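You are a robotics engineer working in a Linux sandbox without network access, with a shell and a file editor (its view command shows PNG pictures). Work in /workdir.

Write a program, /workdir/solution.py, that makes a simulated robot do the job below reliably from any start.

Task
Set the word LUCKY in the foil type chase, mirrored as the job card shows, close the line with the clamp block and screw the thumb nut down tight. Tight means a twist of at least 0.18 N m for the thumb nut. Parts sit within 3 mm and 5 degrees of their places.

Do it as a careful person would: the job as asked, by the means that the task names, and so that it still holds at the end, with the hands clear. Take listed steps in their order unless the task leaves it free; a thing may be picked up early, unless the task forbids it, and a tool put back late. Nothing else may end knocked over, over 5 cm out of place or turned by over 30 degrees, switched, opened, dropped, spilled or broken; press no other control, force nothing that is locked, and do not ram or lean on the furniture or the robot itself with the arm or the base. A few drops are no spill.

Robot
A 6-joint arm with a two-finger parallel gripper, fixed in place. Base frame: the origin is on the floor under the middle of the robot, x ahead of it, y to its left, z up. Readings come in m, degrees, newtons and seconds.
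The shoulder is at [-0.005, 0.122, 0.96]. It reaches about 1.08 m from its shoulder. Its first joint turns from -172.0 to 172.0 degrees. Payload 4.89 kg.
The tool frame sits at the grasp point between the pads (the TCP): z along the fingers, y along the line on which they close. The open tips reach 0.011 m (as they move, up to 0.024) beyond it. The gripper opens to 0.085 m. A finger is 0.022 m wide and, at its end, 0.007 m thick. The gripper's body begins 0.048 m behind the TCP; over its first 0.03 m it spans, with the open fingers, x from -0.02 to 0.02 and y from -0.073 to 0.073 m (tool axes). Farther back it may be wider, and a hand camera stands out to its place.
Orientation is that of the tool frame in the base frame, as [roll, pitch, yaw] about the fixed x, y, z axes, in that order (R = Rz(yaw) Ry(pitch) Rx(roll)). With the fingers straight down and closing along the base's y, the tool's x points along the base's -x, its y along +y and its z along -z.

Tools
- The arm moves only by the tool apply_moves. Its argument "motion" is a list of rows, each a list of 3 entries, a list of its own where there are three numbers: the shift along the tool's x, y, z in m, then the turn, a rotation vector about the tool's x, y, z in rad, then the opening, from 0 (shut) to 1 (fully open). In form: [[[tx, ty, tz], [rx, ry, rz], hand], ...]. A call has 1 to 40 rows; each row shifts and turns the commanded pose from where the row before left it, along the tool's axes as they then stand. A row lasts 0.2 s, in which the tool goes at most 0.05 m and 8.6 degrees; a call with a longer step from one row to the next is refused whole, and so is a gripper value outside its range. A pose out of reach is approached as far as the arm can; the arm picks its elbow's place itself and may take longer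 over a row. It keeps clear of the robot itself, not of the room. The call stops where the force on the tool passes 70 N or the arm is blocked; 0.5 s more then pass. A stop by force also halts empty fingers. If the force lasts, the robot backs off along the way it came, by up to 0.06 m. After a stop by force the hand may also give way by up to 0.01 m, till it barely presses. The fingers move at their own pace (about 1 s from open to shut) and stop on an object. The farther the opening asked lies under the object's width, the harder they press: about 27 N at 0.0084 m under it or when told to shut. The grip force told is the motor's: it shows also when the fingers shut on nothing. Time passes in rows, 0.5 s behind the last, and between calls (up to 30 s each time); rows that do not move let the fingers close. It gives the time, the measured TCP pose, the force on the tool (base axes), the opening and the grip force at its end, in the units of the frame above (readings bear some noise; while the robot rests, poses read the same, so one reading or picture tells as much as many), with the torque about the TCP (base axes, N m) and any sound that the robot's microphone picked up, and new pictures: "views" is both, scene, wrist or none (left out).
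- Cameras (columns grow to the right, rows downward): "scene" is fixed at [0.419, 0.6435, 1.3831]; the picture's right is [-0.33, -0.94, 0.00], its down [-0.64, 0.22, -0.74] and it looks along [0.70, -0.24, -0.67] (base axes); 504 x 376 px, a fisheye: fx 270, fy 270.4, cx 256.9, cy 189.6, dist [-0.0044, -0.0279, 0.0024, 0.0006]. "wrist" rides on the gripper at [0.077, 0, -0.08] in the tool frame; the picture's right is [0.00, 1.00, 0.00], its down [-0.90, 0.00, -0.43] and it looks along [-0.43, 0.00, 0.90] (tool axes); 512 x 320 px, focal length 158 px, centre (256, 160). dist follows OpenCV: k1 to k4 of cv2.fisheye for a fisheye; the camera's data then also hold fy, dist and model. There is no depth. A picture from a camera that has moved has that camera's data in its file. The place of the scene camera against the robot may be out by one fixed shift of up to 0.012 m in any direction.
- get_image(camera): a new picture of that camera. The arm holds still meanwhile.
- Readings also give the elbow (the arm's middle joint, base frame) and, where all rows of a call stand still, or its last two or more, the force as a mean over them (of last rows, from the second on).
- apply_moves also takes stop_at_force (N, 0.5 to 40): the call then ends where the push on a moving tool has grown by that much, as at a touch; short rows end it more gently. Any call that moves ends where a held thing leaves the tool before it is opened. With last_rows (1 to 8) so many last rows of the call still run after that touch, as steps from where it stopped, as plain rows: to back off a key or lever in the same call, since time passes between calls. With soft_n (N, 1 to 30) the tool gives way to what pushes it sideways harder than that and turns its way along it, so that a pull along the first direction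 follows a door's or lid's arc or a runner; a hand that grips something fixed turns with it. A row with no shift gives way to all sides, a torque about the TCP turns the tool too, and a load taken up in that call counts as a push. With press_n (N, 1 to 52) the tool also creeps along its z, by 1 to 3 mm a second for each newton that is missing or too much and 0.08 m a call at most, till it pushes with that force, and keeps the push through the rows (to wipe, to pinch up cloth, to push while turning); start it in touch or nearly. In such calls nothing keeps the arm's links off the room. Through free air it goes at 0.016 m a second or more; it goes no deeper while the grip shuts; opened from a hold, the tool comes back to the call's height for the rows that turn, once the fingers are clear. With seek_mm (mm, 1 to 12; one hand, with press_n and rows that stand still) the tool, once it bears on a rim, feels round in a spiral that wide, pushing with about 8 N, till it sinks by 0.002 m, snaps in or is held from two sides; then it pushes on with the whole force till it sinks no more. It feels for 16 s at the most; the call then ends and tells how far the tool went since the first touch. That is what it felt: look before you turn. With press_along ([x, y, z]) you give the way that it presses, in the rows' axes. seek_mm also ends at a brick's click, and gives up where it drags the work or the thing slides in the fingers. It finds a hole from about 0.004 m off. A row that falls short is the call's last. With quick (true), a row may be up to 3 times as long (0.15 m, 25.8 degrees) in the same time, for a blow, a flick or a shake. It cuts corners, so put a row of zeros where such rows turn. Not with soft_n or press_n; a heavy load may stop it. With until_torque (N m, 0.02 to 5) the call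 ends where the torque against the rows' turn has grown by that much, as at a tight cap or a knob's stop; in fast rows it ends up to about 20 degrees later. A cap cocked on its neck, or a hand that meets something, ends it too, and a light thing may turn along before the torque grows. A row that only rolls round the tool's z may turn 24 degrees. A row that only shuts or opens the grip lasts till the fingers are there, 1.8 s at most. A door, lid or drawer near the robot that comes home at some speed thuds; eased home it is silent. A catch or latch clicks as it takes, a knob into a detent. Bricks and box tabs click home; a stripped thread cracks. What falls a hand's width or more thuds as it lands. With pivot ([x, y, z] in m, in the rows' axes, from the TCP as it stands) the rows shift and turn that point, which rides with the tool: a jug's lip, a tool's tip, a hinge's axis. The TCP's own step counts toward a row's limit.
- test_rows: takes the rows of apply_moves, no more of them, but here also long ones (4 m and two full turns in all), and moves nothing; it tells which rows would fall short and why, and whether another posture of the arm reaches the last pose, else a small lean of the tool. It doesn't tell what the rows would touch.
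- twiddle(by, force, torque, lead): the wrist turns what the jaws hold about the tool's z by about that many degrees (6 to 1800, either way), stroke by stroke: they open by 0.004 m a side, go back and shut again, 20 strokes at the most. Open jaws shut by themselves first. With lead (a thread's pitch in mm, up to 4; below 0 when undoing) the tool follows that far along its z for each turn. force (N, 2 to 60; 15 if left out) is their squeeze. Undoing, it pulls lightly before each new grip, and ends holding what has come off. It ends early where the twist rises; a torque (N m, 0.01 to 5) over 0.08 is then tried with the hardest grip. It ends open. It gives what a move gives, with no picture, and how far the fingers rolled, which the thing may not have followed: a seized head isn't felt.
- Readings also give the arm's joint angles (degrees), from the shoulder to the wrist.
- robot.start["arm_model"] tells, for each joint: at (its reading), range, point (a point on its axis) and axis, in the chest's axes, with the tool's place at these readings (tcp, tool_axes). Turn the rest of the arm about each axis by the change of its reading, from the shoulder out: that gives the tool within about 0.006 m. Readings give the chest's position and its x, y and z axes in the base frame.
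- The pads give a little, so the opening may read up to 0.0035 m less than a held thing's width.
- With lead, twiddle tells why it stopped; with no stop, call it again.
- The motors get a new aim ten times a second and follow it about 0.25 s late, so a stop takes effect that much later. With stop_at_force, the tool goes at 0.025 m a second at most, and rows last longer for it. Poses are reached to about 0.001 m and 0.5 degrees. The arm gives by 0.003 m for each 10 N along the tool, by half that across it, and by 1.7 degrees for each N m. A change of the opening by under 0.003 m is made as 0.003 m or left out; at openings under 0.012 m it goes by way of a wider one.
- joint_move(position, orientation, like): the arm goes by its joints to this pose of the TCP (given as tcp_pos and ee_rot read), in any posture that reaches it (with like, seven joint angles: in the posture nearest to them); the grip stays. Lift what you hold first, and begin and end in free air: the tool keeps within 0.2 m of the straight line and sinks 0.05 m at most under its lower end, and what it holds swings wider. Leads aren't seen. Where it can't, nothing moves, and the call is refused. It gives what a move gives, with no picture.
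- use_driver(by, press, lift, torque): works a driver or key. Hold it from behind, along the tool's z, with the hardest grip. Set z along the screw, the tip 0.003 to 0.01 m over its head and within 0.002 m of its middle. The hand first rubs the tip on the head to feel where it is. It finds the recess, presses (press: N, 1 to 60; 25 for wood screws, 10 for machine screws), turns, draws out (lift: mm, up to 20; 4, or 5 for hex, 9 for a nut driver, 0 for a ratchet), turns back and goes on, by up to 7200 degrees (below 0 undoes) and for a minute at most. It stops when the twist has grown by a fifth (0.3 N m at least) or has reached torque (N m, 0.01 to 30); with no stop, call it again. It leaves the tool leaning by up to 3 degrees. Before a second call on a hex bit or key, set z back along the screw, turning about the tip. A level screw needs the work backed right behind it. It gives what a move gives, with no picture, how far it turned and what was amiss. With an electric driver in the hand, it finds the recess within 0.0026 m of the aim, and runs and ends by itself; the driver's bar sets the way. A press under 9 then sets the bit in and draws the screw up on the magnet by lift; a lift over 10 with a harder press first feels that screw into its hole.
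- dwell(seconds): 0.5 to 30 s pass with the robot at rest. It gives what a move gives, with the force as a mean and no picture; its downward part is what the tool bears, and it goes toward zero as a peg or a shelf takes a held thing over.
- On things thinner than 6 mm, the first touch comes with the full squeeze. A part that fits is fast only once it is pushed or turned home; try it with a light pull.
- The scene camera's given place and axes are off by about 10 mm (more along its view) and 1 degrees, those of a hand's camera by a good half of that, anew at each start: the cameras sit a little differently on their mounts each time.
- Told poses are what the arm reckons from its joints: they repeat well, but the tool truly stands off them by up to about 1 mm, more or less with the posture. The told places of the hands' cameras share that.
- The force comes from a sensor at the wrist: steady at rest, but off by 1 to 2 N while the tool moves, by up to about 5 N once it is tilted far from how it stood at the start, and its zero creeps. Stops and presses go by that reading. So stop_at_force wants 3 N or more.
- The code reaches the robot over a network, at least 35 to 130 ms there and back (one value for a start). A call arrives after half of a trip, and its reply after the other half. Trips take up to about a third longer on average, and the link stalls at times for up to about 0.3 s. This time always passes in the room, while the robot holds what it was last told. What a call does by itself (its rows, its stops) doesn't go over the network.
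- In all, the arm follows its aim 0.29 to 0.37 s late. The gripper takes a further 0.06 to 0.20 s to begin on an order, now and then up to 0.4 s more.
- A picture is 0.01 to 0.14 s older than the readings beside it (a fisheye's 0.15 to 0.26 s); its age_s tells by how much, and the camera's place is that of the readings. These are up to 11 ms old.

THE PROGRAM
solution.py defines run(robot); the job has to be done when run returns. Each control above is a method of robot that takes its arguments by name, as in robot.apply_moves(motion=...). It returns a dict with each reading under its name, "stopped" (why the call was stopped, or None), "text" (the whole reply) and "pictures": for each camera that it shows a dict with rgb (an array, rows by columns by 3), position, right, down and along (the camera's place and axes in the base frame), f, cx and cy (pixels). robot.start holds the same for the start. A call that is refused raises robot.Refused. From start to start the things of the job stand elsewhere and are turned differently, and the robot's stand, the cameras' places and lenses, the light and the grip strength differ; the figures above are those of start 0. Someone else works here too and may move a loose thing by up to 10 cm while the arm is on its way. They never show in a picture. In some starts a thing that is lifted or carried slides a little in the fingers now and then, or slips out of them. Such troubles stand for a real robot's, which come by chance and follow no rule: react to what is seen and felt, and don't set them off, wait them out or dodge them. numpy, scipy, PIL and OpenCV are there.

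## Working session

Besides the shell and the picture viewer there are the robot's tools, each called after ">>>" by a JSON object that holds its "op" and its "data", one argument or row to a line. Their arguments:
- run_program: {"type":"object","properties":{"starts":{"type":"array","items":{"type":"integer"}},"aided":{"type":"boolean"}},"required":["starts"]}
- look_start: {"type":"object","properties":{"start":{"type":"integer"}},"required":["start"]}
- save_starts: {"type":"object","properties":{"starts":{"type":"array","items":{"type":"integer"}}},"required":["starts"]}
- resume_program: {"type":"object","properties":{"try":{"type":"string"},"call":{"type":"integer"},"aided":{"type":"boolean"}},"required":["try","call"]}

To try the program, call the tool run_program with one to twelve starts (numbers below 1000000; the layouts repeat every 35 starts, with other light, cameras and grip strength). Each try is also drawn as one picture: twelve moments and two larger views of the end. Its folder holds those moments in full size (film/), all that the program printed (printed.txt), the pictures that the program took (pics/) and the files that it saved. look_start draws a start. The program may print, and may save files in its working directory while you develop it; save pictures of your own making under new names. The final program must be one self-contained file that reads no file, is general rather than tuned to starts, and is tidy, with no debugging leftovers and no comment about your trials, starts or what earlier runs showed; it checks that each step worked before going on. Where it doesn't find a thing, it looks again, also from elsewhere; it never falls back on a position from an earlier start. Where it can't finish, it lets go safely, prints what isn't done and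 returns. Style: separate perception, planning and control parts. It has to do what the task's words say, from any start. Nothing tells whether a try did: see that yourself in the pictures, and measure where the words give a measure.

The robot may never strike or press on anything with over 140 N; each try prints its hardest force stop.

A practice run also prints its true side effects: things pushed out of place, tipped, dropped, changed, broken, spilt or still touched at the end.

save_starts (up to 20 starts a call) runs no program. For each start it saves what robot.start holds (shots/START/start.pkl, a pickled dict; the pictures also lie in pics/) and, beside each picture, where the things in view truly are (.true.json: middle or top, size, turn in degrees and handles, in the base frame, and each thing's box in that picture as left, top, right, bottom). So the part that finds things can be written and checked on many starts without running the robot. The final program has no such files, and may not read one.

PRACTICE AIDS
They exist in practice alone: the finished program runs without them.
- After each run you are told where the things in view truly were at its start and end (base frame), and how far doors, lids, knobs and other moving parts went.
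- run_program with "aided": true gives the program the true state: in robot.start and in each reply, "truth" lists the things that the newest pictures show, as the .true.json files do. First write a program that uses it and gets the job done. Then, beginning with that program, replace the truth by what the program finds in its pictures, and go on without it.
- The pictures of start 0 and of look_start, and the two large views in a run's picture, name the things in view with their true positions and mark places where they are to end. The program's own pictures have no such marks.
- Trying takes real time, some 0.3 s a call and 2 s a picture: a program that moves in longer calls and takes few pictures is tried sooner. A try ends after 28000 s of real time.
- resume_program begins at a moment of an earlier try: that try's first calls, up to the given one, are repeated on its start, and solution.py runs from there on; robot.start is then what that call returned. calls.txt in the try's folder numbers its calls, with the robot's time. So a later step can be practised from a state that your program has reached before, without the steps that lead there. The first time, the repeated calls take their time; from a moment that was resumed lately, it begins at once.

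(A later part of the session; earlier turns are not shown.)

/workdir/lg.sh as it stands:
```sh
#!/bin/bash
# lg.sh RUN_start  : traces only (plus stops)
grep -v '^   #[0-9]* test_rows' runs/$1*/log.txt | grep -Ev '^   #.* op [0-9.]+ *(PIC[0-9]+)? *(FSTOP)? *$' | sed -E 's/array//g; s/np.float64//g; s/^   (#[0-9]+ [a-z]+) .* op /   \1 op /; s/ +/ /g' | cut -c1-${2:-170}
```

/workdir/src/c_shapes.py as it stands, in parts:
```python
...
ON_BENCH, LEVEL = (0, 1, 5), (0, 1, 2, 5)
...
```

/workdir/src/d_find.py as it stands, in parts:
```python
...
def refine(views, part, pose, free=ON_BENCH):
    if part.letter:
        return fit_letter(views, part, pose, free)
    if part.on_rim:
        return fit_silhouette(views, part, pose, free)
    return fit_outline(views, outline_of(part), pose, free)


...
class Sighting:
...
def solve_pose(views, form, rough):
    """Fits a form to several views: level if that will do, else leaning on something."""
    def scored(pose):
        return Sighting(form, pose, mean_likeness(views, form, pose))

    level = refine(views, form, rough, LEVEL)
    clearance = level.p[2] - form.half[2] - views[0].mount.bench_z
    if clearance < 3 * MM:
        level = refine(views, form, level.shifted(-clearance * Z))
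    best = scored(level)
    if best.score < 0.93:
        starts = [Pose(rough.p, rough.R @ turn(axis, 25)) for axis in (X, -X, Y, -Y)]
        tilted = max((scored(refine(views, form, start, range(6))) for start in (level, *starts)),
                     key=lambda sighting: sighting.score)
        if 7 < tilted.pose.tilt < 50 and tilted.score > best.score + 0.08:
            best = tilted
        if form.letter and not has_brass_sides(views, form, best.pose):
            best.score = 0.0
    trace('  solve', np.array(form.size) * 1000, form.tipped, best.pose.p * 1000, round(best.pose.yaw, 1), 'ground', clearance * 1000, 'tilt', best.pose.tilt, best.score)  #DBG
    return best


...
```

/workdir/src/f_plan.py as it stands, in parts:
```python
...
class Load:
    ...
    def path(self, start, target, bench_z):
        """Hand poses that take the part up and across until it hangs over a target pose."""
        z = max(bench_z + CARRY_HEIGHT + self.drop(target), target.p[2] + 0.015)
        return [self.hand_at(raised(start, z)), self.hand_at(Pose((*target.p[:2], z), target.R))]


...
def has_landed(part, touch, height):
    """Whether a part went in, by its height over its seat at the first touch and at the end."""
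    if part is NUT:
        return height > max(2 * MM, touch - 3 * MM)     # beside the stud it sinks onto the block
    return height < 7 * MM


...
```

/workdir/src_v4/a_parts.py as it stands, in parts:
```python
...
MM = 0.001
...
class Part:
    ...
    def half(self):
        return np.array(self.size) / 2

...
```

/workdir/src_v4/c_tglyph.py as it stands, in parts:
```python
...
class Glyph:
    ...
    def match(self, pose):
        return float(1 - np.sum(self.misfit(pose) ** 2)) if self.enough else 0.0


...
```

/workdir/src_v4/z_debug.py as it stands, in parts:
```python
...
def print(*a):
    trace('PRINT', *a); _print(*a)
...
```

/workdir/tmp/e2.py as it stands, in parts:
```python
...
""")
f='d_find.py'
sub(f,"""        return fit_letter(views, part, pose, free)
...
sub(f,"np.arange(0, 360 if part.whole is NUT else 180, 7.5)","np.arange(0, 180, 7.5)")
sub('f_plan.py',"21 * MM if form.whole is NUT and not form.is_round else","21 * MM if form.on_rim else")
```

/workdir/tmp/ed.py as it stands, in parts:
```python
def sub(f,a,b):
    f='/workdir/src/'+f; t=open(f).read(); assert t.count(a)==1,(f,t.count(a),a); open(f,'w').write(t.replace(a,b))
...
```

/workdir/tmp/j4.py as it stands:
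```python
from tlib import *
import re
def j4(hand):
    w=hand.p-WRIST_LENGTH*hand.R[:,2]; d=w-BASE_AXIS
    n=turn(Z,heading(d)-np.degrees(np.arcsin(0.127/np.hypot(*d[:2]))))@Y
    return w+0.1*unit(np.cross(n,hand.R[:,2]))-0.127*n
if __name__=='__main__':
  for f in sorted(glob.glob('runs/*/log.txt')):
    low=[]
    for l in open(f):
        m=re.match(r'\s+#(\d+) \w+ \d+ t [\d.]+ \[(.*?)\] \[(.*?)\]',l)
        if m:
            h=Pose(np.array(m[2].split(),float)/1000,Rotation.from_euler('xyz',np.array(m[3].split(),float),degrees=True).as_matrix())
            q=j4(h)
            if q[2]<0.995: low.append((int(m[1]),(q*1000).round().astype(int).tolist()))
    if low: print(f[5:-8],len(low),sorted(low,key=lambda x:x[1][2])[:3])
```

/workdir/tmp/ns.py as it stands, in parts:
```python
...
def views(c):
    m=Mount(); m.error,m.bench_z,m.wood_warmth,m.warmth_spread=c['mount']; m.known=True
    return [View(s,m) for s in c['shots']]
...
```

>>> {"op": "run_program", "data": {
  "starts": [106,22,8,133,29,13],
  "aided": true
}}

```text
start 106: the program ran to its end; ended at 624 s after 264 calls; force stops 0; side effects: none; picture: runs/032_start106/film.png
truly, at the start (base frame, m): letter y type middle [0.847, 0.144, 0.872], turned -129.0 degrees; letter k type middle [0.967, 0.192, 0.872], turned -129.0 degrees; letter c type middle [0.917, 0.232, 0.872], turned -129.0 degrees; letter u type middle [0.797, 0.184, 0.872], turned -129.0 degrees; letter l type middle [0.897, 0.104, 0.872], turned -129.0 degrees; clamp block middle [0.552, -0.245, 0.859], turned -152.0 degrees; thumb nut middle [0.585, -0.092, 0.858], turned -138.0 degrees; type chase middle [0.693, 0.021, 0.87], turned -135.0 degrees; job card middle [0.719, -0.13, 0.875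], turned -136.0 degrees; type board middle [0.882, 0.188, 0.855], turned -129.0 degrees; letter v type middle [0.867, 0.272, 0.872], turned -129.0 degrees; letter t type middle [0.932, 0.148, 0.872], turned -129.0 degrees
truly, at the end (base frame, m): letter y type middle [0.741, 0.074, 0.878], turned -134.0 degrees; letter k type middle [0.726, 0.058, 0.878], turned -134.0 degrees; letter c type middle [0.712, 0.044, 0.878], turned -134.0 degrees; letter u type middle [0.698, 0.03, 0.878], turned -134.0 degrees; letter l type middle [0.685, 0.017, 0.878], turned -134.0 degrees; clamp block middle [0.66, -0.01, 0.875], turned -134.0 degrees; thumb nut middle [0.651, -0.019, 0.893], turned -143.0 degrees; type chase middle [0.691, 0.023, 0.87], turned -134.0 degrees; letter t type middle [0.932, 0.148, 0.872], turned -129.0 degrees; type board middle [0.882, 0.188, 0.855], turned -129.0 degrees; letter v type middle [0.867, 0.272, 0.872], turned -129.0 degrees; star bow middle [0.912, -0.092, 0.862], turned 45.0 degrees; job card middle [0.719, -0.13, 0.875], turned -136.0 degrees; jewel case lid middle [1.061, -0.029, 0.889], turned to -0.0 degrees (shut 0.0, open 98.0); jewel case middle [1.061, -0.029, 0.864], turned -135.0 degrees; star bow middle [0.976, -0.156, 0.862], turned 45.0 degrees
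truly, parts that move: jewel case lid turns from 0 (shut) to 98 (open) degrees: -0 at the start, -0 to -0 on the way, -0 at the end; ring case lid turns from 0 (shut) to 98 (open) degrees: -0 at the start, -0 to -0 on the way, -0 at the end; ribbon winder reel table turns from 0 (shut) to 360 (open) degrees: 0 at the start, 0 to 0 on the way, 0 at the end
Done: the word is set, the line closed and the nut tight.

start 22: the program ran to its end; ended at 698 s after 266 calls; force stops 0; side effects: none; picture: runs/032_start22/film.png
truly, at the start (base frame, m): letter y type middle [0.851, 0.134, 0.872], turned -128.0 degrees; letter k type middle [0.97, 0.183, 0.872], turned -128.0 degrees; letter c type middle [0.92, 0.222, 0.872], turned -128.0 degrees; letter u type middle [0.8, 0.174, 0.872], turned -128.0 degrees; letter l type middle [0.901, 0.095, 0.872], turned -128.0 degrees; clamp block middle [0.58, -0.198, 0.859], turned -50.0 degrees; thumb nut middle [0.588, -0.074, 0.858], turned -1.0 degrees; ribbon reel middle [0.283, -0.495, 0.864], turned 82.0 degrees; gift box lid middle [0.693, -0.396, 0.86], turned -135.0 degrees
truly, at the end (base frame, m): letter y type middle [0.744, 0.071, 0.878], turned -135.0 degrees; letter k type middle [0.728, 0.056, 0.878], turned -135.0 degrees; letter c type middle [0.714, 0.042, 0.878], turned -135.0 degrees; letter u type middle [0.7, 0.029, 0.878], turned -135.0 degrees; letter l type middle [0.687, 0.016, 0.878], turned -135.0 degrees; clamp block middle [0.661, -0.011, 0.875], turned -135.0 degrees; thumb nut middle [0.652, -0.02, 0.893], turned 87.0 degrees; type chase middle [0.693, 0.021, 0.87], turned -135.0 degrees; type board middle [0.885, 0.178, 0.855], turned -128.0 degrees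; letter t type middle [0.936, 0.139, 0.872], turned -128.0 degrees; job card middle [0.768, -0.081, 0.875], turned -135.0 degrees; letter v type middle [0.869, 0.262, 0.872], turned -128.0 degrees; star bow middle [0.912, -0.092, 0.862], turned 45.0 degrees; jewel case lid middle [1.061, -0.028, 0.889], turned to -0.0 degrees (shut 0.0, open 98.0); jewel case middle [1.061, -0.028, 0.864], turned -135.0 degrees; star bow middle [0.976, -0.156, 0.862], turned 45.0 degrees
truly, parts that move: ribbon winder reel table turns from 0 (shut) to 360 (open) degrees: 0 at the start, 0 to 0 on the way, 0 at the end; jewel case lid turns from 0 (shut) to 98 (open) degrees: -0 at the start, -0 to -0 on the way, -0 at the end
Done: the word is set, the line closed and the nut tight.

start 8: the program ran to its end; ended at 832 s after 332 calls; force stops 0; side effects: none; picture: runs/032_start8/film.png
truly, at the start (base frame, m): letter y type middle [0.657, -0.462, 0.872], turned 178.0 degrees; letter k type middle [0.767, -0.53, 0.872], turned 178.0 degrees; letter c type middle [0.769, -0.466, 0.872], turned 178.0 degrees; letter u type middle [0.659, -0.398, 0.872], turned 178.0 degrees; letter l type middle [0.655, -0.526, 0.872], turned 178.0 degrees; clamp block middle [0.247, -0.626, 0.859], turned -95.0 degrees; thumb nut middle [0.279, -0.452, 0.858], turned 15.0 degrees; type chase middle [0.455, -0.475, 0.87], turned 180.0 degrees; job card middle [0.47, -0.595, 0.875], turned -177.0 degrees; letter t type middle [0.711, -0.528, 0.872], turned 178.0 degrees; type board middle [0.713, -0.464, 0.855], turned 178.0 degrees; star bow middle [0.53, -0.71, 0.862], turned 0.0 degrees; letter v type middle [0.771, -0.402, 0.872], turned 178.0 degrees
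truly, at the end (base frame, m): letter y type middle [0.526, -0.475, 0.878], turned 180.0 degrees; letter k type middle [0.505, -0.475, 0.878], turned 180.0 degrees; letter c type middle [0.485, -0.475, 0.878], turned 180.0 degrees; letter u type middle [0.465, -0.475, 0.878], turned 180.0 degrees; letter l type middle [0.446, -0.475, 0.878], turned -180.0 degrees; clamp block middle [0.409, -0.475, 0.875], turned 180.0 degrees; thumb nut middle [0.397, -0.475, 0.893], turned 81.0 degrees; type chase middle [0.455, -0.475, 0.87], turned 180.0 degrees; job card middle [0.471, -0.595, 0.875], turned -177.0 degrees; gift box middle [0.3, -0.77, 0.878], turned 180.0 degrees; letter t type middle [0.711, -0.528, 0.872], turned 178.0 degrees; type board middle [0.713, -0.464, 0.855], turned 178.0 degrees; star bow middle [0.53, -0.8, 0.862], turned 0.0 degrees; gift box lid middle [0.16, -0.77, 0.86], turned 180.0 degrees; letter v type middle [0.771, -0.402, 0.872], turned 178.0 degrees; jewel case lid middle [0.68, -0.77, 0.889], turned to -0.0 degrees (shut 0.0, open 98.0)
truly, parts that move: jewel case lid turns from 0 (shut) to 98 (open) degrees: -0 at the start, -0 to -0 on the way, -0 at the end; ring case lid turns from 0 (shut) to 98 (open) degrees: -0 at the start, -0 to -0 on the way, -0 at the end; ribbon winder reel table turns from 0 (shut) to 360 (open) degrees: 0 at the start, 0 to 0 on the way, 0 at the end
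Done: the word is set, the line closed and the nut tight.

start 133: the program ran to its end; ended at 1196 s after 437 calls; force stops 0; side effects: none; picture: runs/032_start133/film.png
truly, at the start (base frame, m): letter y type middle [0.848, 0.197, 0.872], turned -120.0 degrees; letter k type middle [0.96, 0.262, 0.872], turned -120.0 degrees; letter c type middle [0.905, 0.294, 0.872], turned -120.0 degrees; letter u type middle [0.793, 0.229, 0.872], turned -120.0 degrees; letter l type middle [0.904, 0.165, 0.872], turned -120.0 degrees; clamp block middle [0.542, -0.125, 0.859], turned 161.0 degrees; thumb nut middle [0.649, -0.127, 0.858], turned -94.0 degrees; type chase middle [0.693, 0.092, 0.87], turned -135.0 degrees; job card middle [0.767, -0.011, 0.875], turned -135.0 degrees; type board middle [0.876, 0.245, 0.855], turned -120.0 degrees; letter v type middle [0.849, 0.326, 0.872], turned -120.0 degrees
truly, at the end (base frame, m): letter y type middle [0.743, 0.142, 0.878], turned -136.0 degrees; letter k type middle [0.728, 0.127, 0.878], turned -136.0 degrees; letter c type middle [0.713, 0.113, 0.878], turned -136.0 degrees; letter u type middle [0.699, 0.099, 0.878], turned -135.0 degrees; letter l type middle [0.685, 0.086, 0.878], turned -135.0 degrees; clamp block middle [0.659, 0.06, 0.875], turned -135.0 degrees; thumb nut middle [0.65, 0.052, 0.893], turned -56.0 degrees; type chase middle [0.692, 0.092, 0.87], turned -136.0 degrees; type board middle [0.876, 0.245, 0.855], turned -120.0 degrees; letter t type middle [0.932, 0.213, 0.872], turned -120.0 degrees; letter v type middle [0.849, 0.326, 0.872], turned -120.0 degrees; job card middle [0.767, -0.011, 0.875], turned -135.0 degrees; star bow middle [0.912, -0.021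, 0.862], turned 45.0 degrees; jewel case lid middle [1.061, 0.042, 0.889], turned to -0.0 degrees (shut 0.0, open 98.0); jewel case middle [1.061, 0.042, 0.864], turned -135.0 degrees; star bow middle [0.976, -0.085, 0.862], turned 45.0 degrees
truly, parts that move: ribbon winder reel table turns from 0 (shut) to 360 (open) degrees: 0 at the start, 0 to 0 on the way, 0 at the end; jewel case lid turns from 0 (shut) to 98 (open) degrees: -0 at the start, -0 to -0 on the way, -0 at the end; ring case lid turns from 0 (shut) to 98 (open) degrees: -0 at the start, -0 to -0 on the way, -0 at the end
Done: the word is set, the line closed and the nut tight.

start 29: the program ran to its end; ended at 1592 s after 653 calls; force stops 0; side effects: none; picture: runs/032_start29/film.png
truly, at the start (base frame, m): letter y type middle [0.808, 0.114, 0.872], turned -133.0 degrees; letter k type middle [0.932, 0.152, 0.872], turned -133.0 degrees; letter c type middle [0.885, 0.196, 0.872], turned -133.0 degrees; letter u type middle [0.762, 0.158, 0.872], turned -133.0 degrees; letter l type middle [0.855, 0.07, 0.872], turned -133.0 degrees; clamp block middle [0.43, -0.203, 0.859], turned 133.0 degrees; thumb nut middle [0.538, -0.193, 0.858], turned -62.0 degrees; type chase middle [0.658, -0.014, 0.87], turned -135.0 degrees; job card middle [0.736, -0.107, 0.875], turned -132.0 degrees; type board middle [0.847, 0.155, 0.855], turned -133.0 degrees; letter v type middle [0.839, 0.24, 0.872], turned -133.0 degrees; letter t type middle [0.893, 0.111, 0.872], turned -133.0 degrees
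truly, at the end (base frame, m): letter y type middle [0.708, 0.036, 0.878], turned -135.0 degrees; letter k type middle [0.692, 0.021, 0.878], turned -136.0 degrees; letter c type middle [0.678, 0.007, 0.878], turned -136.0 degrees; letter u type middle [0.664, -0.007, 0.878], turned -136.0 degrees; letter l type middle [0.651, -0.02, 0.878], turned -136.0 degrees; clamp block middle [0.624, -0.046, 0.875], turned -135.0 degrees; thumb nut middle [0.615, -0.055, 0.893], turned -117.0 degrees; type chase middle [0.657, -0.014, 0.87], turned -135.0 degrees; job card middle [0.736, -0.107, 0.875], turned -132.0 degrees; star bow middle [0.877, -0.127, 0.862], turned 45.0 degrees; gift box middle [0.757, -0.333, 0.878], turned -135.0 degrees; type board middle [0.847, 0.155, 0.855], turned -133.0 degrees; letter t type middle [0.893, 0.111, 0.872], turned -133.0 degrees; star bow middle [0.94, -0.191, 0.862], turned 45.0 degrees; letter v type middle [0.839, 0.24, 0.872], turned -133.0 degrees; gift box lid middle [0.658, -0.431, 0.86], turned -135.0 degrees
truly, parts that move: jewel case lid turns from 0 (shut) to 98 (open) degrees: -0 at the start, -0 to -0 on the way, -0 at the end; ring case lid turns from 0 (shut) to 98 (open) degrees: -0 at the start, -0 to -0 on the way, -0 at the end; ribbon winder reel table turns from 0 (shut) to 360 (open) degrees: 0 at the start, 0 to 0 on the way, 0 at the end
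Done: the word is set, the line closed and the nut tight.

start 13: the program ran to its end; ended at 574 s after 233 calls; force stops 0; side effects: none; picture: runs/032_start13/film.png
truly, at the start (base frame, m): letter y type middle [0.81, 0.105, 0.872], turned -133.0 degrees; letter k type middle [0.934, 0.142, 0.872], turned -133.0 degrees; letter c type middle [0.887, 0.186, 0.872], turned -133.0 degrees; letter u type middle [0.764, 0.149, 0.872], turned -133.0 degrees; letter l type middle [0.857, 0.061, 0.872], turned -133.0 degrees; clamp block middle [0.489, -0.1, 0.859], turned 158.0 degrees; thumb nut middle [0.583, -0.124, 0.858], turned -31.0 degrees; type chase middle [0.658, -0.014, 0.87], turned -135.0 degrees; job card middle [0.743, -0.114, 0.875], turned -137.0 degrees
truly, at the end (base frame, m): letter y type middle [0.708, 0.036, 0.878], turned -135.0 degrees; letter k type middle [0.693, 0.021, 0.878], turned -135.0 degrees; letter c type middle [0.679, 0.007, 0.878], turned -135.0 degrees; letter u type middle [0.665, -0.007, 0.878], turned -135.0 degrees; letter l type middle [0.652, -0.02, 0.878], turned -135.0 degrees; clamp block middle [0.625, -0.047, 0.875], turned -135.0 degrees; thumb nut middle [0.616, -0.055, 0.893], turned -5.0 degrees; type chase middle [0.658, -0.014, 0.87], turned -135.0 degrees; job card middle [0.743, -0.114, 0.875], turned -137.0 degrees; star bow middle [0.877, -0.127, 0.862], turned 45.0 degrees; letter t type middle [0.895, 0.101, 0.872], turned -133.0 degrees; type board middle [0.849, 0.145, 0.855], turned -133.0 degrees; letter v type middle [0.841, 0.23, 0.872], turned -133.0 degrees; star bow middle [0.94, -0.191, 0.862], turned 45.0 degrees; jewel case lid middle [1.025, -0.064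, 0.889], turned to -0.0 degrees (shut 0.0, open 98.0); gift box middle [0.757, -0.332, 0.878], turned -135.0 degrees
truly, parts that move: ribbon winder reel table turns from 0 (shut) to 360 (open) degrees: 0 at the start, 0 to 0 on the way, 0 at the end; jewel case lid turns from 0 (shut) to 98 (open) degrees: -0 at the start, -0 to -0 on the way, -0 at the end; ring case lid turns from 0 (shut) to 98 (open) degrees: -0 at the start, -0 to -0 on the way, -0 at the end
Done: the word is set, the line closed and the nut tight.
```

```bash
cd /workdir && python sm.py 032 | cut -c1-420; sed -i 's/runs\/\*/runs\/032*/' tmp/j4.py; PYTHONPATH=.:$PYTHONPATH python tmp/j4.py; grep -E "^(plan|DROPPED|SLIPPED|aside|pick|sides)" runs/032_start29/log.txt | sed -E 's/ +/ /g' | cut -c1-200
```

```text
032_start8 plans 17 lowers 7 pics 105 run ['1859.0', 'True'] cpu 166 SLIP:Y SLIP:K SLIP:K SLIP:block SLIP:nut move:Y tip:K move:block short8 short4 lost:K | Done: the word is set, the line cl
032_start13 plans 11 lowers 7 pics 71 run ['1892.0', 'True'] cpu 93. SLIP:Y SLIP:block SLIP:nut short9 seen:L-1.38 | Done: the word is set, the line cl
032_start22 plans 13 lowers 7 pics 82 run ['1884.0', 'True'] cpu 114 SLIP:Y SLIP:block SLIP:nut tip:block short3 lost:U seen:Y-1.38 | Done: the word is set, the line cl
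032_start29 plans 30 lowers 10 pics 226 run ['1860.0', 'True'] cpu 399 SLIP:Y SLIP:block SLIP:nut tip:Y move:Y tip:Y tip:Y tip:Y tip:Y tip:block move:block move:block move:block move:block move:block move:block move:block move:block move:block move:block move:block tip:nut short4 short2 short3 short3 short2 lost:Y lost:Y lost:Y lost:block lost:block hand:K0.53 hand:block0.01 hand:nut0.39 follow0.48 follow0.47 follow0
032_start106 plans 13 lowers 9 pics 79 run ['1880.0', 'True'] cpu 90. SLIP:Y SLIP:block SLIP:nut tip:block short10 lost:block hand:K0.59 seen:Y-1.38 | Done: the word is set, the line cl
032_start133 plans 14 lowers 7 pics 163 run ['1882.0', 'True'] cpu 373 SLIP:Y SLIP:block SLIP:nut tip:Y move:block tip:block tip:nut lost:Y lost:nut hand:K0.40 seen:Y-1.38 | Done: the word is set, the line cl
032_start133 3 [(249, [470, 14, 994]), (250, [470, 14, 994]), (252, [470, 14, 994])]
plan letter Y 0 [806.36 113.38 872.1 ] 0 seat [ 1.5 0. 24.6] 0.0 0.0 0.037
pick 0.402
SLIPPED letter Y [717.4 48.6 933.7]
DROPPED letter Y [{'name': 'letter y type', 'centre': [0.638, 0.072, 0.861], 'size': [0.022, 0.025, 0.023], 'yaw': -150.0, 'tilt': 90, 'foot_top_z': [0.85, 0.872]}]
sides {0: 0.24464357494307157, 90: 0.026636039406013837, 180: 0.02522082659476146, 270: 0.021065212146838024}
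plan letter Y 90 [637.5 71.01 859.73] 0 tip [ 9.72 0. 23.31] 0.0 -24.0 0.037
sides {0: 0.2670629210393663, 90: 0.02566437192553194, 180: 0.03477792715686832, 270: 0.016490510038860758}
plan letter Y 90 [663.3 124.86 859.73] 0 move [ 0. 0. 20.9] 90.0 0.0 0.033
pick 0.174
aside move [635.79 79.35 859.73] 11.9
sides {0: 0.26651846897326875, 90: 0.029349927528908134, 180: 0.03791694133572033, 270: 0.018699628402677956}
plan letter Y 90 [635.05 76.79 859.73] 0 tip [ 9.72 0. 23.31] 0.0 -24.0 0.03
pick 0.062
aside tip [ 549.85 -120.81 861.18] 12.1
plan letter Y 0 [ 547.39 -124.71 860.23] 0 seat [ 1.5 0. 24.6] 0.0 0.0 0.037
pick -0.23
sides {0: 0.2830764628090714, 90: 0.24886981888633541, 180: 0.35943618876721295, 270: 0.0586031461298226}
plan letter Y 90 [698.27 25.49 878.5 ] 17 tip [-9.72 0. 24.81] -180.0 -24.0 0.034
sides {0: 0.16299403208502217, 90: 0.15446941208017154, 180: 0.3819052646670133, 270: 0.04924379707855717}
plan letter Y 90 [698.57 25.68 877.34] 7 tip [-9.72 0. 23.31] -180.0 -24.0 0.03
pick 3.985
aside move [618.03 61.04 859.73] 14.832
sides {0: 0.0364792616594676, 90: 0.02767561291426391, 180: 0.2887408897692762, 270: 0.019642181356376326}
plan letter Y 90 [620.06 61.71 859.73] 0 tip [-9.72 0. 23.31] -180.0 -24.0 0.037
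pick 0.365
aside tip [ 546.7 -120.3 861.18] 15.203
plan letter Y 0 [ 544.8 -125.61 860.23] 0 seat [ 1.5 0. 24.6] 0.0 0.0 0.037
pick 0.071
plan letter K 0 [930.62 150.9 870.46] 0 seat [ 6.15 0. 26.15] 0.0 -10.0 0.037
pick 0.195
plan letter C 0 [884.06 194.5 870.94] 0 seat [ 3. 0. 24.6] 0.0 0.0 0.037
pick -0.036
plan letter U 0 [760.44 156.74 871.83] 0 seat [ 2.5 0. 24.6] 0.0 0.0 0.037
pick -0.227
plan letter L 0 [854.51 69.48 870.31] 0 seat [ 4. 0. 24.6] 0.0 0.0 0.037
pick -0.112
plan clamp block 0 [ 429.43 -204.46 858.23] 0 seat [ 0. 0. 26.4] 0.0 0.0 0.037
pick 0.168
SLIPPED clamp block [ 484.6 -147.6 945. ]
DROPPED clamp block [{'name': 'clamp block', 'centre': [0.462, -0.186, 0.863], 'size': [0.056, 0.025, 0.019], 'yaw': 159.0, 'tilt': 90, 'foot_top_z': [0.85, 0.875]}]
plan clamp block 90 [ 461.49 -187.45 861.23] 0 tip [ 7.94 0. 20.81] 0.0 -24.0 0.068
pick 0.063
aside tip [ 546.81 -118.01 860.25] 11.022
plan clamp block 0 [ 546.39 -120.34 850.92] 10 move [ 0. 0. 22.6] 0.0 0.0 0.037
pick 1.556
aside move [ 546.04 -119.54 858.23] 9.677
plan clamp block 0 [ 546.97 -120.39 850.66] 11 move [ 0. 0. 22.6] 0.0 0.0 0.037
pick 2.324
aside move [ 546.65 -119.68 858.23] 9.41
plan clamp block 0 [ 546.1 -120.85 851. ] 10 move [ 0. 0. 22.6] 0.0 0.0 0.037
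pick 1.615
aside move [ 545.77 -119.91 858.23] 9.388
plan clamp block 0 [ 545.89 -121.23 850.1 ] 12 move [ 0. 0. 22.6] 0.0 0.0 0.037
pick 3.148
aside move [ 548.92 -119.81 858.23] 9.966
plan clamp block 0 [ 550.96 -121.04 850.6 ] 11 move [ 0. 0. 22.6] 0.0 0.0 0.037
pick 2.813
aside move [ 547.35 -119.76 858.23] 9.598
plan clamp block 0 [ 550.09 -121.14 851.18] 10 move [ 0. 0. 22.6] 0.0 0.0 0.037
pick 1.834
aside move [ 546.65 -120.04 858.23] 9.902
plan clamp block 0 [ 550.46 -121.67 850.38] 12 move [ 0. 0. 22.6] 0.0 0.0 0.037
pick 1.906
aside move [ 548.08 -120.52 858.23] 9.563
plan clamp block 0 [ 548.73 -121.08 851.18] 10 move [ 0. 0. 22.6] 0.0 0.0 0.037
pick 1.699
aside move [ 547.24 -120.15 858.23] 9.871
plan clamp block 0 [ 547.07 -121.36 850.78] 11 move [ 0. 0. 22.6] 0.0 0.0 0.037
pick 1.852
aside move [ 546.51 -120.03 858.23] 9.679
plan clamp block 0 [ 547.13 -121.72 850.52] 11 move [ 0. 0. 22.6] 0.0 0.0 0.037
pick 2.269
aside move [ 545.44 -120.23 858.23] 9.763
plan clamp block 0 [ 548.35 -122.21 850.02] 13 move [ 0. 0. 22.6] 0.0 0.0 0.037
plan clamp block 0 [ 548.05 -121.89 858.23] 0 seat [10. 0. 26.4] 0.0 0.0 0.037
pick -0.027
plan thumb nut 0 [ 537.74 -193.84 856.73] 0 seat [ 0. 0. 20.8] 0.0 0.0 0.04
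pick -0.032
SLIPPED thumb nut [ 555.5 -189.3 922.1]
DROPPED thumb nut [{'name': 'thumb nut', 'centre': [0.546, -0.166, 0.858], 'size': [0.028, 0.028, 0.016], 'yaw': -61.0, 'tilt': 0, 'foot_top_z': [0.85, 0.866]}]
plan thumb nut 90 [ 546.7 -164.49 854.42] 40 tip [ 9.6 0. 19.03] 0.0 -24.0 0.04
pick -0.075
aside tip [ 552.91 -134.09 859.04] 12.683
plan thumb nut 0 [ 551.07 -124.48 856.73] 0 seat [ 0. 0. 20.8] 0.0 0.0 0.04
pick 0.374
```

```bash
cd /workdir && ./lg.sh 032_start29 190 > tmp/l29.txt; n=$(grep -n "plan letter Y 0 \[ 547.39" tmp/l29.txt | cut -d: -f1); sed -n "$((n-8)),$((n+40))p" tmp/l29.txt; n=$(grep -n "plan clamp block 0 \[ 546.39" tmp/l29.txt | cut -d: -f1); sed -n "$((n-12)),$((n+3))p" tmp/l29.txt
```

```text
track letter Y [0.24 0.8 0. ] -1.594 0.935
pick 0.062
lift -0.055 [-0.7, -0.1, -1.1]
aside tip [ 549.85 -120.81 861.18] 12.1
sightings letter Y [(([ 547., -125., 860.]), 0, 0.92), (([ 537., -192., 860.]), 180, 0.55), (([ 642., -371., 860.]), 0, 0.5)]
sightings letter Y [(([ 547., -124., 860.]), 0, 0.94), (([ 553., -109., 861.]), 90, 0.5), (([550., -51., 873.]), 0, 0.38)]
sightings letter Y [(([ 548., -125., 860.]), 0, 0.96), (([ 524., -180., 874.]), 90, 0.42), (([ 523., -266., 860.]), 0, 0.31)]
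 solve [22. 25. 23.] 0 [ 547.39 -124.71 860.23] 79.0 ground 1.394 tilt 0.0 0.916
plan letter Y 0 [ 547.39 -124.71 860.23] 0 seat [ 1.5 0. 24.6] 0.0 0.0 0.037
track letter Y [0.01 0.08 0. ] 0.611 0.883
pick -0.23
lift 0.257 [-0.4, -0.4, -1.2]
inhand letter Y [3.63 0.68 1.89] [-0. 6.36 0. ] 0.877
follow [0.35 0.02 0. ] 0.3 0.512
lower letter Y 0.0 0.0 err [ 0.12 -0.45 6.58] 0.083 T [-0.04 0.07 0.02]
push 9.271 [ 0.71 0.28 -1.3 ]
seated letter Y [ 1.1 -9.82 0. ] -11.992 -0.885
follow [ 0.56 -0.08 0. ] -0.195 0.526
seated letter Y [ 0.57 -10.18 0. ] -11.612 -0.879
follow [-1.12 -0.16 0. ] -0.106 0.648
seated letter Y [-2. 4.91 0. ] -19.266 -0.17
follow [-0.7 0.14 0. ] -0.034 0.766
seated letter Y [ 2.7 -8.96 0. ] 19.922 -0.46
sightings letter Y [(([697., 27., 886.]), 90, 0.99), (([788., -35., 886.]), 0, 0.88), (([833., 238., 873.]), 0, 0.62)]
sightings letter Y [(([696., 26., 886.]), 90, 1.08), (([731., -90., 886.]), 0, 0.57), (([716., -99., 886.]), 0, 0.42)]
sightings letter Y [(([773., -34., 886.]), 0, 0.76), (([702., 24., 873.]), 180, 0.53), (([682., -93., 860.]), 0, 0.53)]
 solve [22. 25. 23.] 0 [686.07 13.75 899.76] -155.9 ground 39.533 tilt 0.0 -0.391
 solve [21.4 25. 22. ] 90 [696.54 25.42 880.16] 47.2 ground 20.434 tilt 0.0 0.686
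 solve [21.4 22. 25. ] 90 [698.27 25.49 878.5 ] 42.3 ground 16.95 tilt 17.402 0.874
 solve [22. 25. 23.] 180 [697.73 24.93 879.73] 46.2 ground 19.089 tilt 7.669 0.774
sides {0: 0.2830764628090714, 90: 0.24886981888633541, 180: 0.35943618876721295, 270: 0.0586031461298226}
plan letter Y 90 [698.27 25.49 878.5 ] 17 tip [-9.72 0. 24.81] -180.0 -24.0 0.034
track letter Y [-4.99 -2.75 -0. ] -8.442 0.258
sightings letter Y [(([697., 26., 886.]), 90, 1.16), (([788., -36., 886.]), 0, 0.83), (([731., -91., 886.]), 0, 0.56)]
sightings letter Y [(([697., 26., 886.]), 90, 1.03), (([730., -90., 886.]), 0, 0.57), (([716., -98., 886.]), 0, 0.42)]
sightings letter Y [(([774., -34., 886.]), 0, 0.77), (([702., 24., 873.]), 180, 0.53), (([682., -93., 860.]), 0, 0.53)]
 solve [22. 25. 23.] 0 [684.81 14.29 900.03] -148.6 ground 39.8 tilt 0.0 -0.449
 solve [21.4 25. 22. ] 90 [697.38 26.58 877.7 ] 46.0 ground 17.971 tilt 0.0 0.688
 solve [21.4 22. 25. ] 90 [698.44 25.47 879.52] 42.6 ground 14.892 tilt 17.329 0.764
 solve [22. 25. 23.] 180 [697.95 25.21 879.3 ] 45.8 ground 17.542 tilt 7.005 0.8
sightings letter Y [(([780., -43., 886.]), 0, 0.87), (([700., 27., 873.]), 90, 0.79), (([726., -97., 886.]), 0, 0.43)]
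 solve [22. 25. 23.] 0 [687.54 20.06 891.9 ] -153.6 ground 27.1 tilt 29.277 -0.464
 solve [21.4 25. 22. ] 90 [698.39 26.26 875.89] 47.5 ground 16.164 tilt 0.0 0.6
 solve [21.4 22. 25. ] 90 [698.58 25.54 878.72] 42.2 ground 12.573 tilt 16.322 0.629
 solve [22. 25. 23.] 180 [697.88 25.5 878.3 ] 48.5 ground 18.07 tilt 0.0 0.529
sightings letter Y [(([700., 24., 873.]), 90, 0.73), (([823., 74., 886.]), 0, 0.49), (([685., -88., 860.]), 0, 0.43)]
 solve [22. 25. 23.] 0 [684.59 1.5 887.36] -148.7 ground 33.87 tilt 47.64 0.0
 solve [21.4 25. 22. ] 90 [698.57 25.68 877.34] 43.9 ground 16.366 tilt 7.154 0.683
 solve [21.4 22. 25. ] 90 [698.73 25.59 878.38] 42.3 ground 13.845 tilt 16.446 0.632
 solve [19. 56. 25.] 90 [ 461.49 -187.45 861.23] 69.9 ground -1.164 tilt 0.0 0.757
plan clamp block 90 [ 461.49 -187.45 861.23] 0 tip [ 7.94 0. 20.81] 0.0 -24.0 0.068
track clamp block [-1.62 0.1 0. ] -0.229 0.409
pick 0.063
lift 0.092 [-0.9, 0.2, -3.5]
aside tip [ 546.81 -118.01 860.25] 11.022
sightings clamp block [(([ 550., -121., 887.]), 90, 0.76), (([588., -52., 887.]), 90, 0.22), (([647., 141., 884.]), 0, 0.2)]
sightings clamp block [(([ 550., -121., 887.]), 90, 0.73), (([ 538., -119., 887.]), 90, 0.69), (([619., -51., 871.]), 0, 0.6)]
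sightings clamp block [(([ 541., -120., 858.]), 0, 0.66), (([599., -60., 884.]), 0, 0.42), (([585., -32., 874.]), 90, 0.25)]
 solve [56. 25. 19.] 0 [ 546.39 -120.34 850.92] 171.3 ground -1.811 tilt 10.321 0.959
 solve [19. 56. 25.] 90 [ 547.13 -117.07 848.14] 80.8 ground -19.021 tilt 9.718 0.65
hole 0.479
plan clamp block 0 [ 546.39 -120.34 850.92] 10 move [ 0. 0. 22.6] 0.0 0.0 0.037
track clamp block [-0.77 -0.17 0. ] 0.167 0.677
pick 1.556
lift 0.467 [-0.6, 0.2, -3.3]
```

```bash
cd /workdir && python - <<'E'
from tlib import *
import re
rows=[]
for f in sorted(glob.glob('runs/02[0-9]*/log.txt')+glob.glob('runs/03*/log.txt')):
    L=[l for l in open(f) if not l.startswith('   #')]
    for i,l in enumerate(L):
        m=re.match(r'lower (letter \w|clamp block) .* err \[(.*?)\]',l)
        if m:
            z=float(m[2].split()[2]); ih=[x for x in L[max(0,i-3):i] if x.startswith('inhand')]
            rows.append((z,f[5:-8],m[1],re.sub(' +',' ',ih[-1][16:].strip()) if ih else '',re.sub(' +',' ',(L[i+1][:12]+L[i+2] if L[i+1].startswith('push') else 'retry')).strip()[:80]))
z=np.array([r[0] for r in rows]); print(np.histogram(z,[-5,-3,-2,-1,0,1,2,3,4,5,6,7,8,9,10,12,20,40]))
for r in sorted(rows):
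    if 2.2<r[0]<8.5 or r[0]<-2.2: print(r)
E
grep -n "inhand letter Y \[3.63" -B2 runs/032_start29/log.txt | cut -c1-200
```

```text
(array([  2,   3,   8,  44, 161,  31,  12,   9,   1,   0,   1,   5,  10,  10,   1,   0,  26]), array([-5, -3, -2, -1,  0,  1,  2,  3,  4,  5,  6,  7,  8,  9, 10, 12, 20, 40]))
(-3.39, '030_start106', 'letter L', '[-2.48 0.11 4.54] [-0. 3.58 -0. ] 0.925', 'push 6.534 [seated letter L [0.36 0.27 0. ] -0.259 1.057')
(-3.14, '032_start106', 'letter L', '[-1.94 0.65 4.98] [ 0. 4.85 -0. ] 0.912', 'push 6.29 [ seated letter L [0.14 0.23 0. ] -0.005 1.024')
(-3.0, '030_start144', 'letter L', '[-2.3 -0.01 4.09] [-0. 2.23 0. ] 0.888', 'push 6.379 [seated letter L [-0.06 0.18 0. ] 0.67 0.97')
(2.27, '021_start10', 'letter L', '[ 2.43 0.45 -0. ] [0. 0. 0.] 0.961', 'push 2.328 [seated letter L [0.6 0.36 0. ] 0.144 1.064')
(2.28, '022_start10', 'letter U', '[ 1.9 -0.21 -0. ] [0. 0. 0.] 0.927', 'push 2.961 [seated letter U [ 0.37 -0.17 0. ] 0.389 1.038')
(2.4, '032_start106', 'letter C', '[-0.19 0.1 0.06] [-0. -0. 0.] 0.892', 'push 1.124 [seated letter C [ 0.62 -0.33 0. ] 0.585 1.033')
(2.48, '020_start33', 'letter K', '[ 2.62 -0.58 -0.05] [-0. 3.21 0. ] 0.979', 'push 1.786 [follow [ 0.4 -0.1 0. ] 0.004 0.695')
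(2.54, '021_start3', 'letter L', '[ 2.01 -0.08 -0.51] [0. 5.7 0. ] 1.049', 'push 1.514 [seated letter L [ 0.44 -0.18 0. ] 0.145 1.074')
(2.54, '023_start34', 'letter U', '[ 2.8 -0.52 -2.23] [-0. 4.45 -0. ] 0.976', 'push 1.154 [seated letter U [0.28 0.64 0. ] -0.754 0.947')
(2.66, '020_start9', 'letter Y', '[ 1.14 -1.21 0. ] [0. 0. 0.] 0.978', 'push 2.942 [follow [-0.06 -0.1 0. ] 0.051 0.744')
(2.84, '020_start21', 'letter C', '[-0.68 0.24 0.21] [0. 0. 0.] 0.927', 'push 1.261 [follow [0.09 0.09 0. ] -0.024 0.783')
(3.02, '030_start106', 'letter K', '[ 0.74 -0.67 -0.24] [-0. -0. -0.] 0.553', 'push 4.402 [seated letter K [2.11 0.2 0. ] 0.42 0.993')
(3.12, '022_start16', 'letter U', '[ 2.15 -0.34 0. ] [0. 0. 0.] 1.007', 'push 2.005 [seated letter U [0.71 0.14 0. ] -0.559 1.077')
(3.19, '032_start106', 'letter Y', '[ 2.27 2.01 -2.44] [-0. 6.84 -0. ] 0.906', 'push 0.899 [seated letter Y [-0.01 0.21 0. ] -0.351 0.991')
(3.34, '023_start31', 'letter K', '[ 2.8 -0.48 0. ] [0. 0. 0.] 1.026', 'push 0.802 [seated letter K [ 0.87 -0.08 0. ] -0.672 1.034')
(3.4, '032_start8', 'clamp block', 'ck [1.34 0.83 0. ] [0. 0. 0.] 0.861', 'push 0.112 [seated clamp block [-0.53 0.95 0. ] 0.266 0.51')
(3.45, '023_start30', 'clamp block', 'ck [-0.06 0.24 -0. ] [ 0. -0. 0.] 0.548', 'push 0.096 [seated clamp block [-2.5 0.18 0. ] 1.027 0.653')
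(3.5, '020_start25', 'letter U', '[ 1.93 -0.52 0. ] [0. 0. 0.] 0.938', 'push 2.423 [follow [ 0.09 -0.04 0. ] 0.085 0.78')
(3.5, '023_start27', 'letter K', '[ 0. -0.89 -0. ] [0. 0. 0.] 0.928', 'push 4.2 [ 1seated letter K [1.67 0.2 0. ] -0.111 0.996')
(3.57, '020_start9', 'letter L', '[ 0.18 0.01 -0.03] [-0. 0. -0.] 0.912', 'push 0.262 [follow [-0.5 -0.19 0. ] 0.18 0.816')
(4.3, '022_start16', 'letter K', '[ 0.12 0.07 -0.01] [-0. -0. -0.] 0.976', 'push 0.025 [seated letter K [ 0.52 -0.29 0. ] -0.578 1.033')
(6.58, '032_start29', 'letter Y', '[3.63 0.68 1.89] [-0. 6.36 0. ] 0.877', 'push 9.271 [seated letter Y [ 1.1 -9.82 0. ] -11.992 -0.885')
(7.1, '032_start29', 'letter C', '[-0.3 -0.3 1.65] [-0. 3.75 -0. ] 0.828', 'retry')
(7.3, '032_start29', 'letter C', '[-0.44 0.31 0.03] [0. 0. 0.] 0.826', 'retry')
(7.32, '030_start105', 'letter K', '[-0.28 0.01 0.09] [0. 0. 0.] 0.959', 'retry')
(7.82, '030_start105', 'letter K', '[ 0.51 0.25 -0.17] [-0. -0. -0.] 0.963', 'retry')
(7.97, '023_start27', 'letter Y', '[0.84 1.94 0.25] [ 0. 5.06 -0. ] 0.927', 'retry')
(8.2, '032_start106', 'letter C', '[ 1.27 -0.03 1.04] [0. 6.43 0. ] 0.869', 'retry')
(8.41, '022_start18', 'letter Y', '[0.79 0.82 0. ] [0. 0. 0.] 1.046', 'retry')
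(8.42, '030_start159', 'letter C', '[-0.12 -0.09 0.03] [-0. 0. -0.] 0.849', 'retry')
(8.47, '021_start13', 'letter K', '[ 0.08 0.28 -0. ] [0. 0. 0.] 1.011', 'retry')
184-lift 0.257 [-0.4, -0.4, -1.2]
185-   #135 apply 22 t 348.6 [702.7  30.1 947.4] [ 179.9    0.4 -134.9] F [-0.2  0.5 -1.1] T [-0.08 -0.02  0.01] op 25.1 PIC55
186:inhand letter Y [3.63 0.68 1.89] [-0.    6.36  0.  ] 0.877
```

```bash
cd /workdir && python - <<'E'
import sys; sys.path.insert(0,'tmp')
from ed import *
sub('f_plan.py','return height < 7 * MM','return height < 5.5 * MM')
sub('d_find.py','''        tilted = max((scored(refine(views, form, start, range(6))) for start in (level, *starts)),
                     key=lambda sighting: sighting.score)
''','''        poses = [refine(views, form, start, range(6)) for start in (level, *starts)]
        tilted = max((scored(pose) for pose in poses if pose.p[2] - min(form.half) > bench_z - 3 * MM),
                     key=lambda sighting: sighting.score, default=best)
''')
sub('d_find.py','''    level = refine(views, form, rough, LEVEL)
    clearance = level.p[2] - form.half[2] - views[0].mount.bench_z
''','''    level, bench_z = refine(views, form, rough, LEVEL), views[0].mount.bench_z
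    clearance = level.p[2] - form.half[2] - bench_z
''')
E
./lg.sh 032_start133 150 > tmp/l.txt; grep -n -E "^(plan|DROPPED|SLIPPED|aside|track.* (0\.[0-4]|-))" tmp/l.txt | cut -c1-200
```

```text
16:plan letter Y 0 [848.2 198.8 871.51] 0 seat [ 1.5 0. 24.6] 0.0 0.0 0.037
17:track letter Y [-0.17 -0.12 0. ] 0.281 0.983
20:SLIPPED letter Y [754.2 157.7 932.1]
21:DROPPED letter Y [{'name': 'letter y type', 'centre': [0.743, 0.14, 0.884], 'size': [0.022, 0.025, 0.023], 'yaw': -128.0, 'tilt': 46, 'foot_top_z': [0
35:plan letter Y 180 [741.59 140.28 881. ] 24 tip [ 9.72 0. 23.81] 0.0 -24.0 0.037
36:track letter Y [ 4.82 0.3 -0. ] 5.406 0.315
39:aside tip [558.7 38.66 862.84] 15.977
44:plan letter Y 0 [558.27 40.15 861.51] 0 seat [ 1.5 0. 24.6] 0.0 0.0 0.037
45:track letter Y [-0.3 0.01 0. ] -0.195 0.936
59:plan letter K 0 [959.3 263.34 872.12] 0 seat [ 9.39 0. 26.83] 0.0 -18.0 0.037
60:track letter K [0.24 0.2 0. ] -0.291 0.884
74:plan letter C 0 [904.24 295.24 871.76] 0 seat [ 7.15 0. 26.15] 0.0 -10.0 0.037
75:track letter C [-0.27 -0.11 0. ] -0.219 0.924
89:plan letter U 0 [792.8 230.25 872.25] 0 seat [ 2.5 0. 24.6] 0.0 0.0 0.037
90:track letter U [-0.14 0.04 0. ] 0.766 0.954
104:plan letter L 0 [904.15 166.86 871.62] 0 seat [ 4. 0. 24.6] 0.0 0.0 0.037
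105:track letter L [-0.08 0.17 0. ] 1.047 0.97
120:plan clamp block 0 [ 542.2 -123.38 854.98] 9 move [ 0. 0. 22.6] 0.0 0.0 0.037
121:track clamp block [-2.7 0.14 0. ] -0.664 0.826
124:aside move [582.84 -23.21 859.51] 11.184
134:plan clamp block 0 [579.92 -21.93 859.51] 0 seat [ 0. 0. 26.4] 0.0 0.0 0.037
135:track clamp block [-0.18 0.37 0. ] -0.635 0.925
138:SLIPPED clamp block [597.7 14.6 950.7]
139:DROPPED clamp block [{'name': 'clamp block', 'centre': [0.593, -0.031, 0.863], 'size': [0.056, 0.025, 0.019], 'yaw': 169.0, 'tilt': 90, 'foot_top_z': 
145:plan clamp block 90 [593.63 -28.47 858.56] 9 tip [ 7.94 0. 20.81] 0.0 -24.0 0.068
146:track clamp block [-5.4 0.46 0. ] 8.946 0.542
149:aside tip [578.65 -18.18 861.53] 9.504
159:plan clamp block 0 [577.75 -17.89 859.51] 0 seat [ 0. 0. 26.4] 0.0 0.0 0.037
160:track clamp block [-0.01 0.17 0. ] 0.064 0.804
174:plan thumb nut 0 [ 649.36 -125.72 858.01] 0 seat [ 0. 0. 20.8] 0.0 0.0 0.04
175:track thumb nut [0.4 0.1 0. ] 0.0 0.622
178:SLIPPED thumb nut [643.5 -37.4 921.1]
179:DROPPED thumb nut [{'name': 'thumb nut', 'centre': [0.636, -0.044, 0.864], 'size': [0.028, 0.028, 0.016], 'yaw': -155.0, 'tilt': 90, 'foot_top_z': [0.
320:plan thumb nut 90 [635.67 -42.2 864.01] 0 tip [ 9.6 0. 19.03] 0.0 -24.0 0.04
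321:track thumb nut [-1.26 -0.28 0. ] 0.578 0.304
324:aside tip [580.62 -18.54 860.32] 11.01
335:plan thumb nut 0 [579.31 -17.78 858.01] 0 seat [ 0. 0. 20.8] 30.0 0.0 0.04
336:track thumb nut [ 0.03 -0.1 0. ] 0.0 0.843
```

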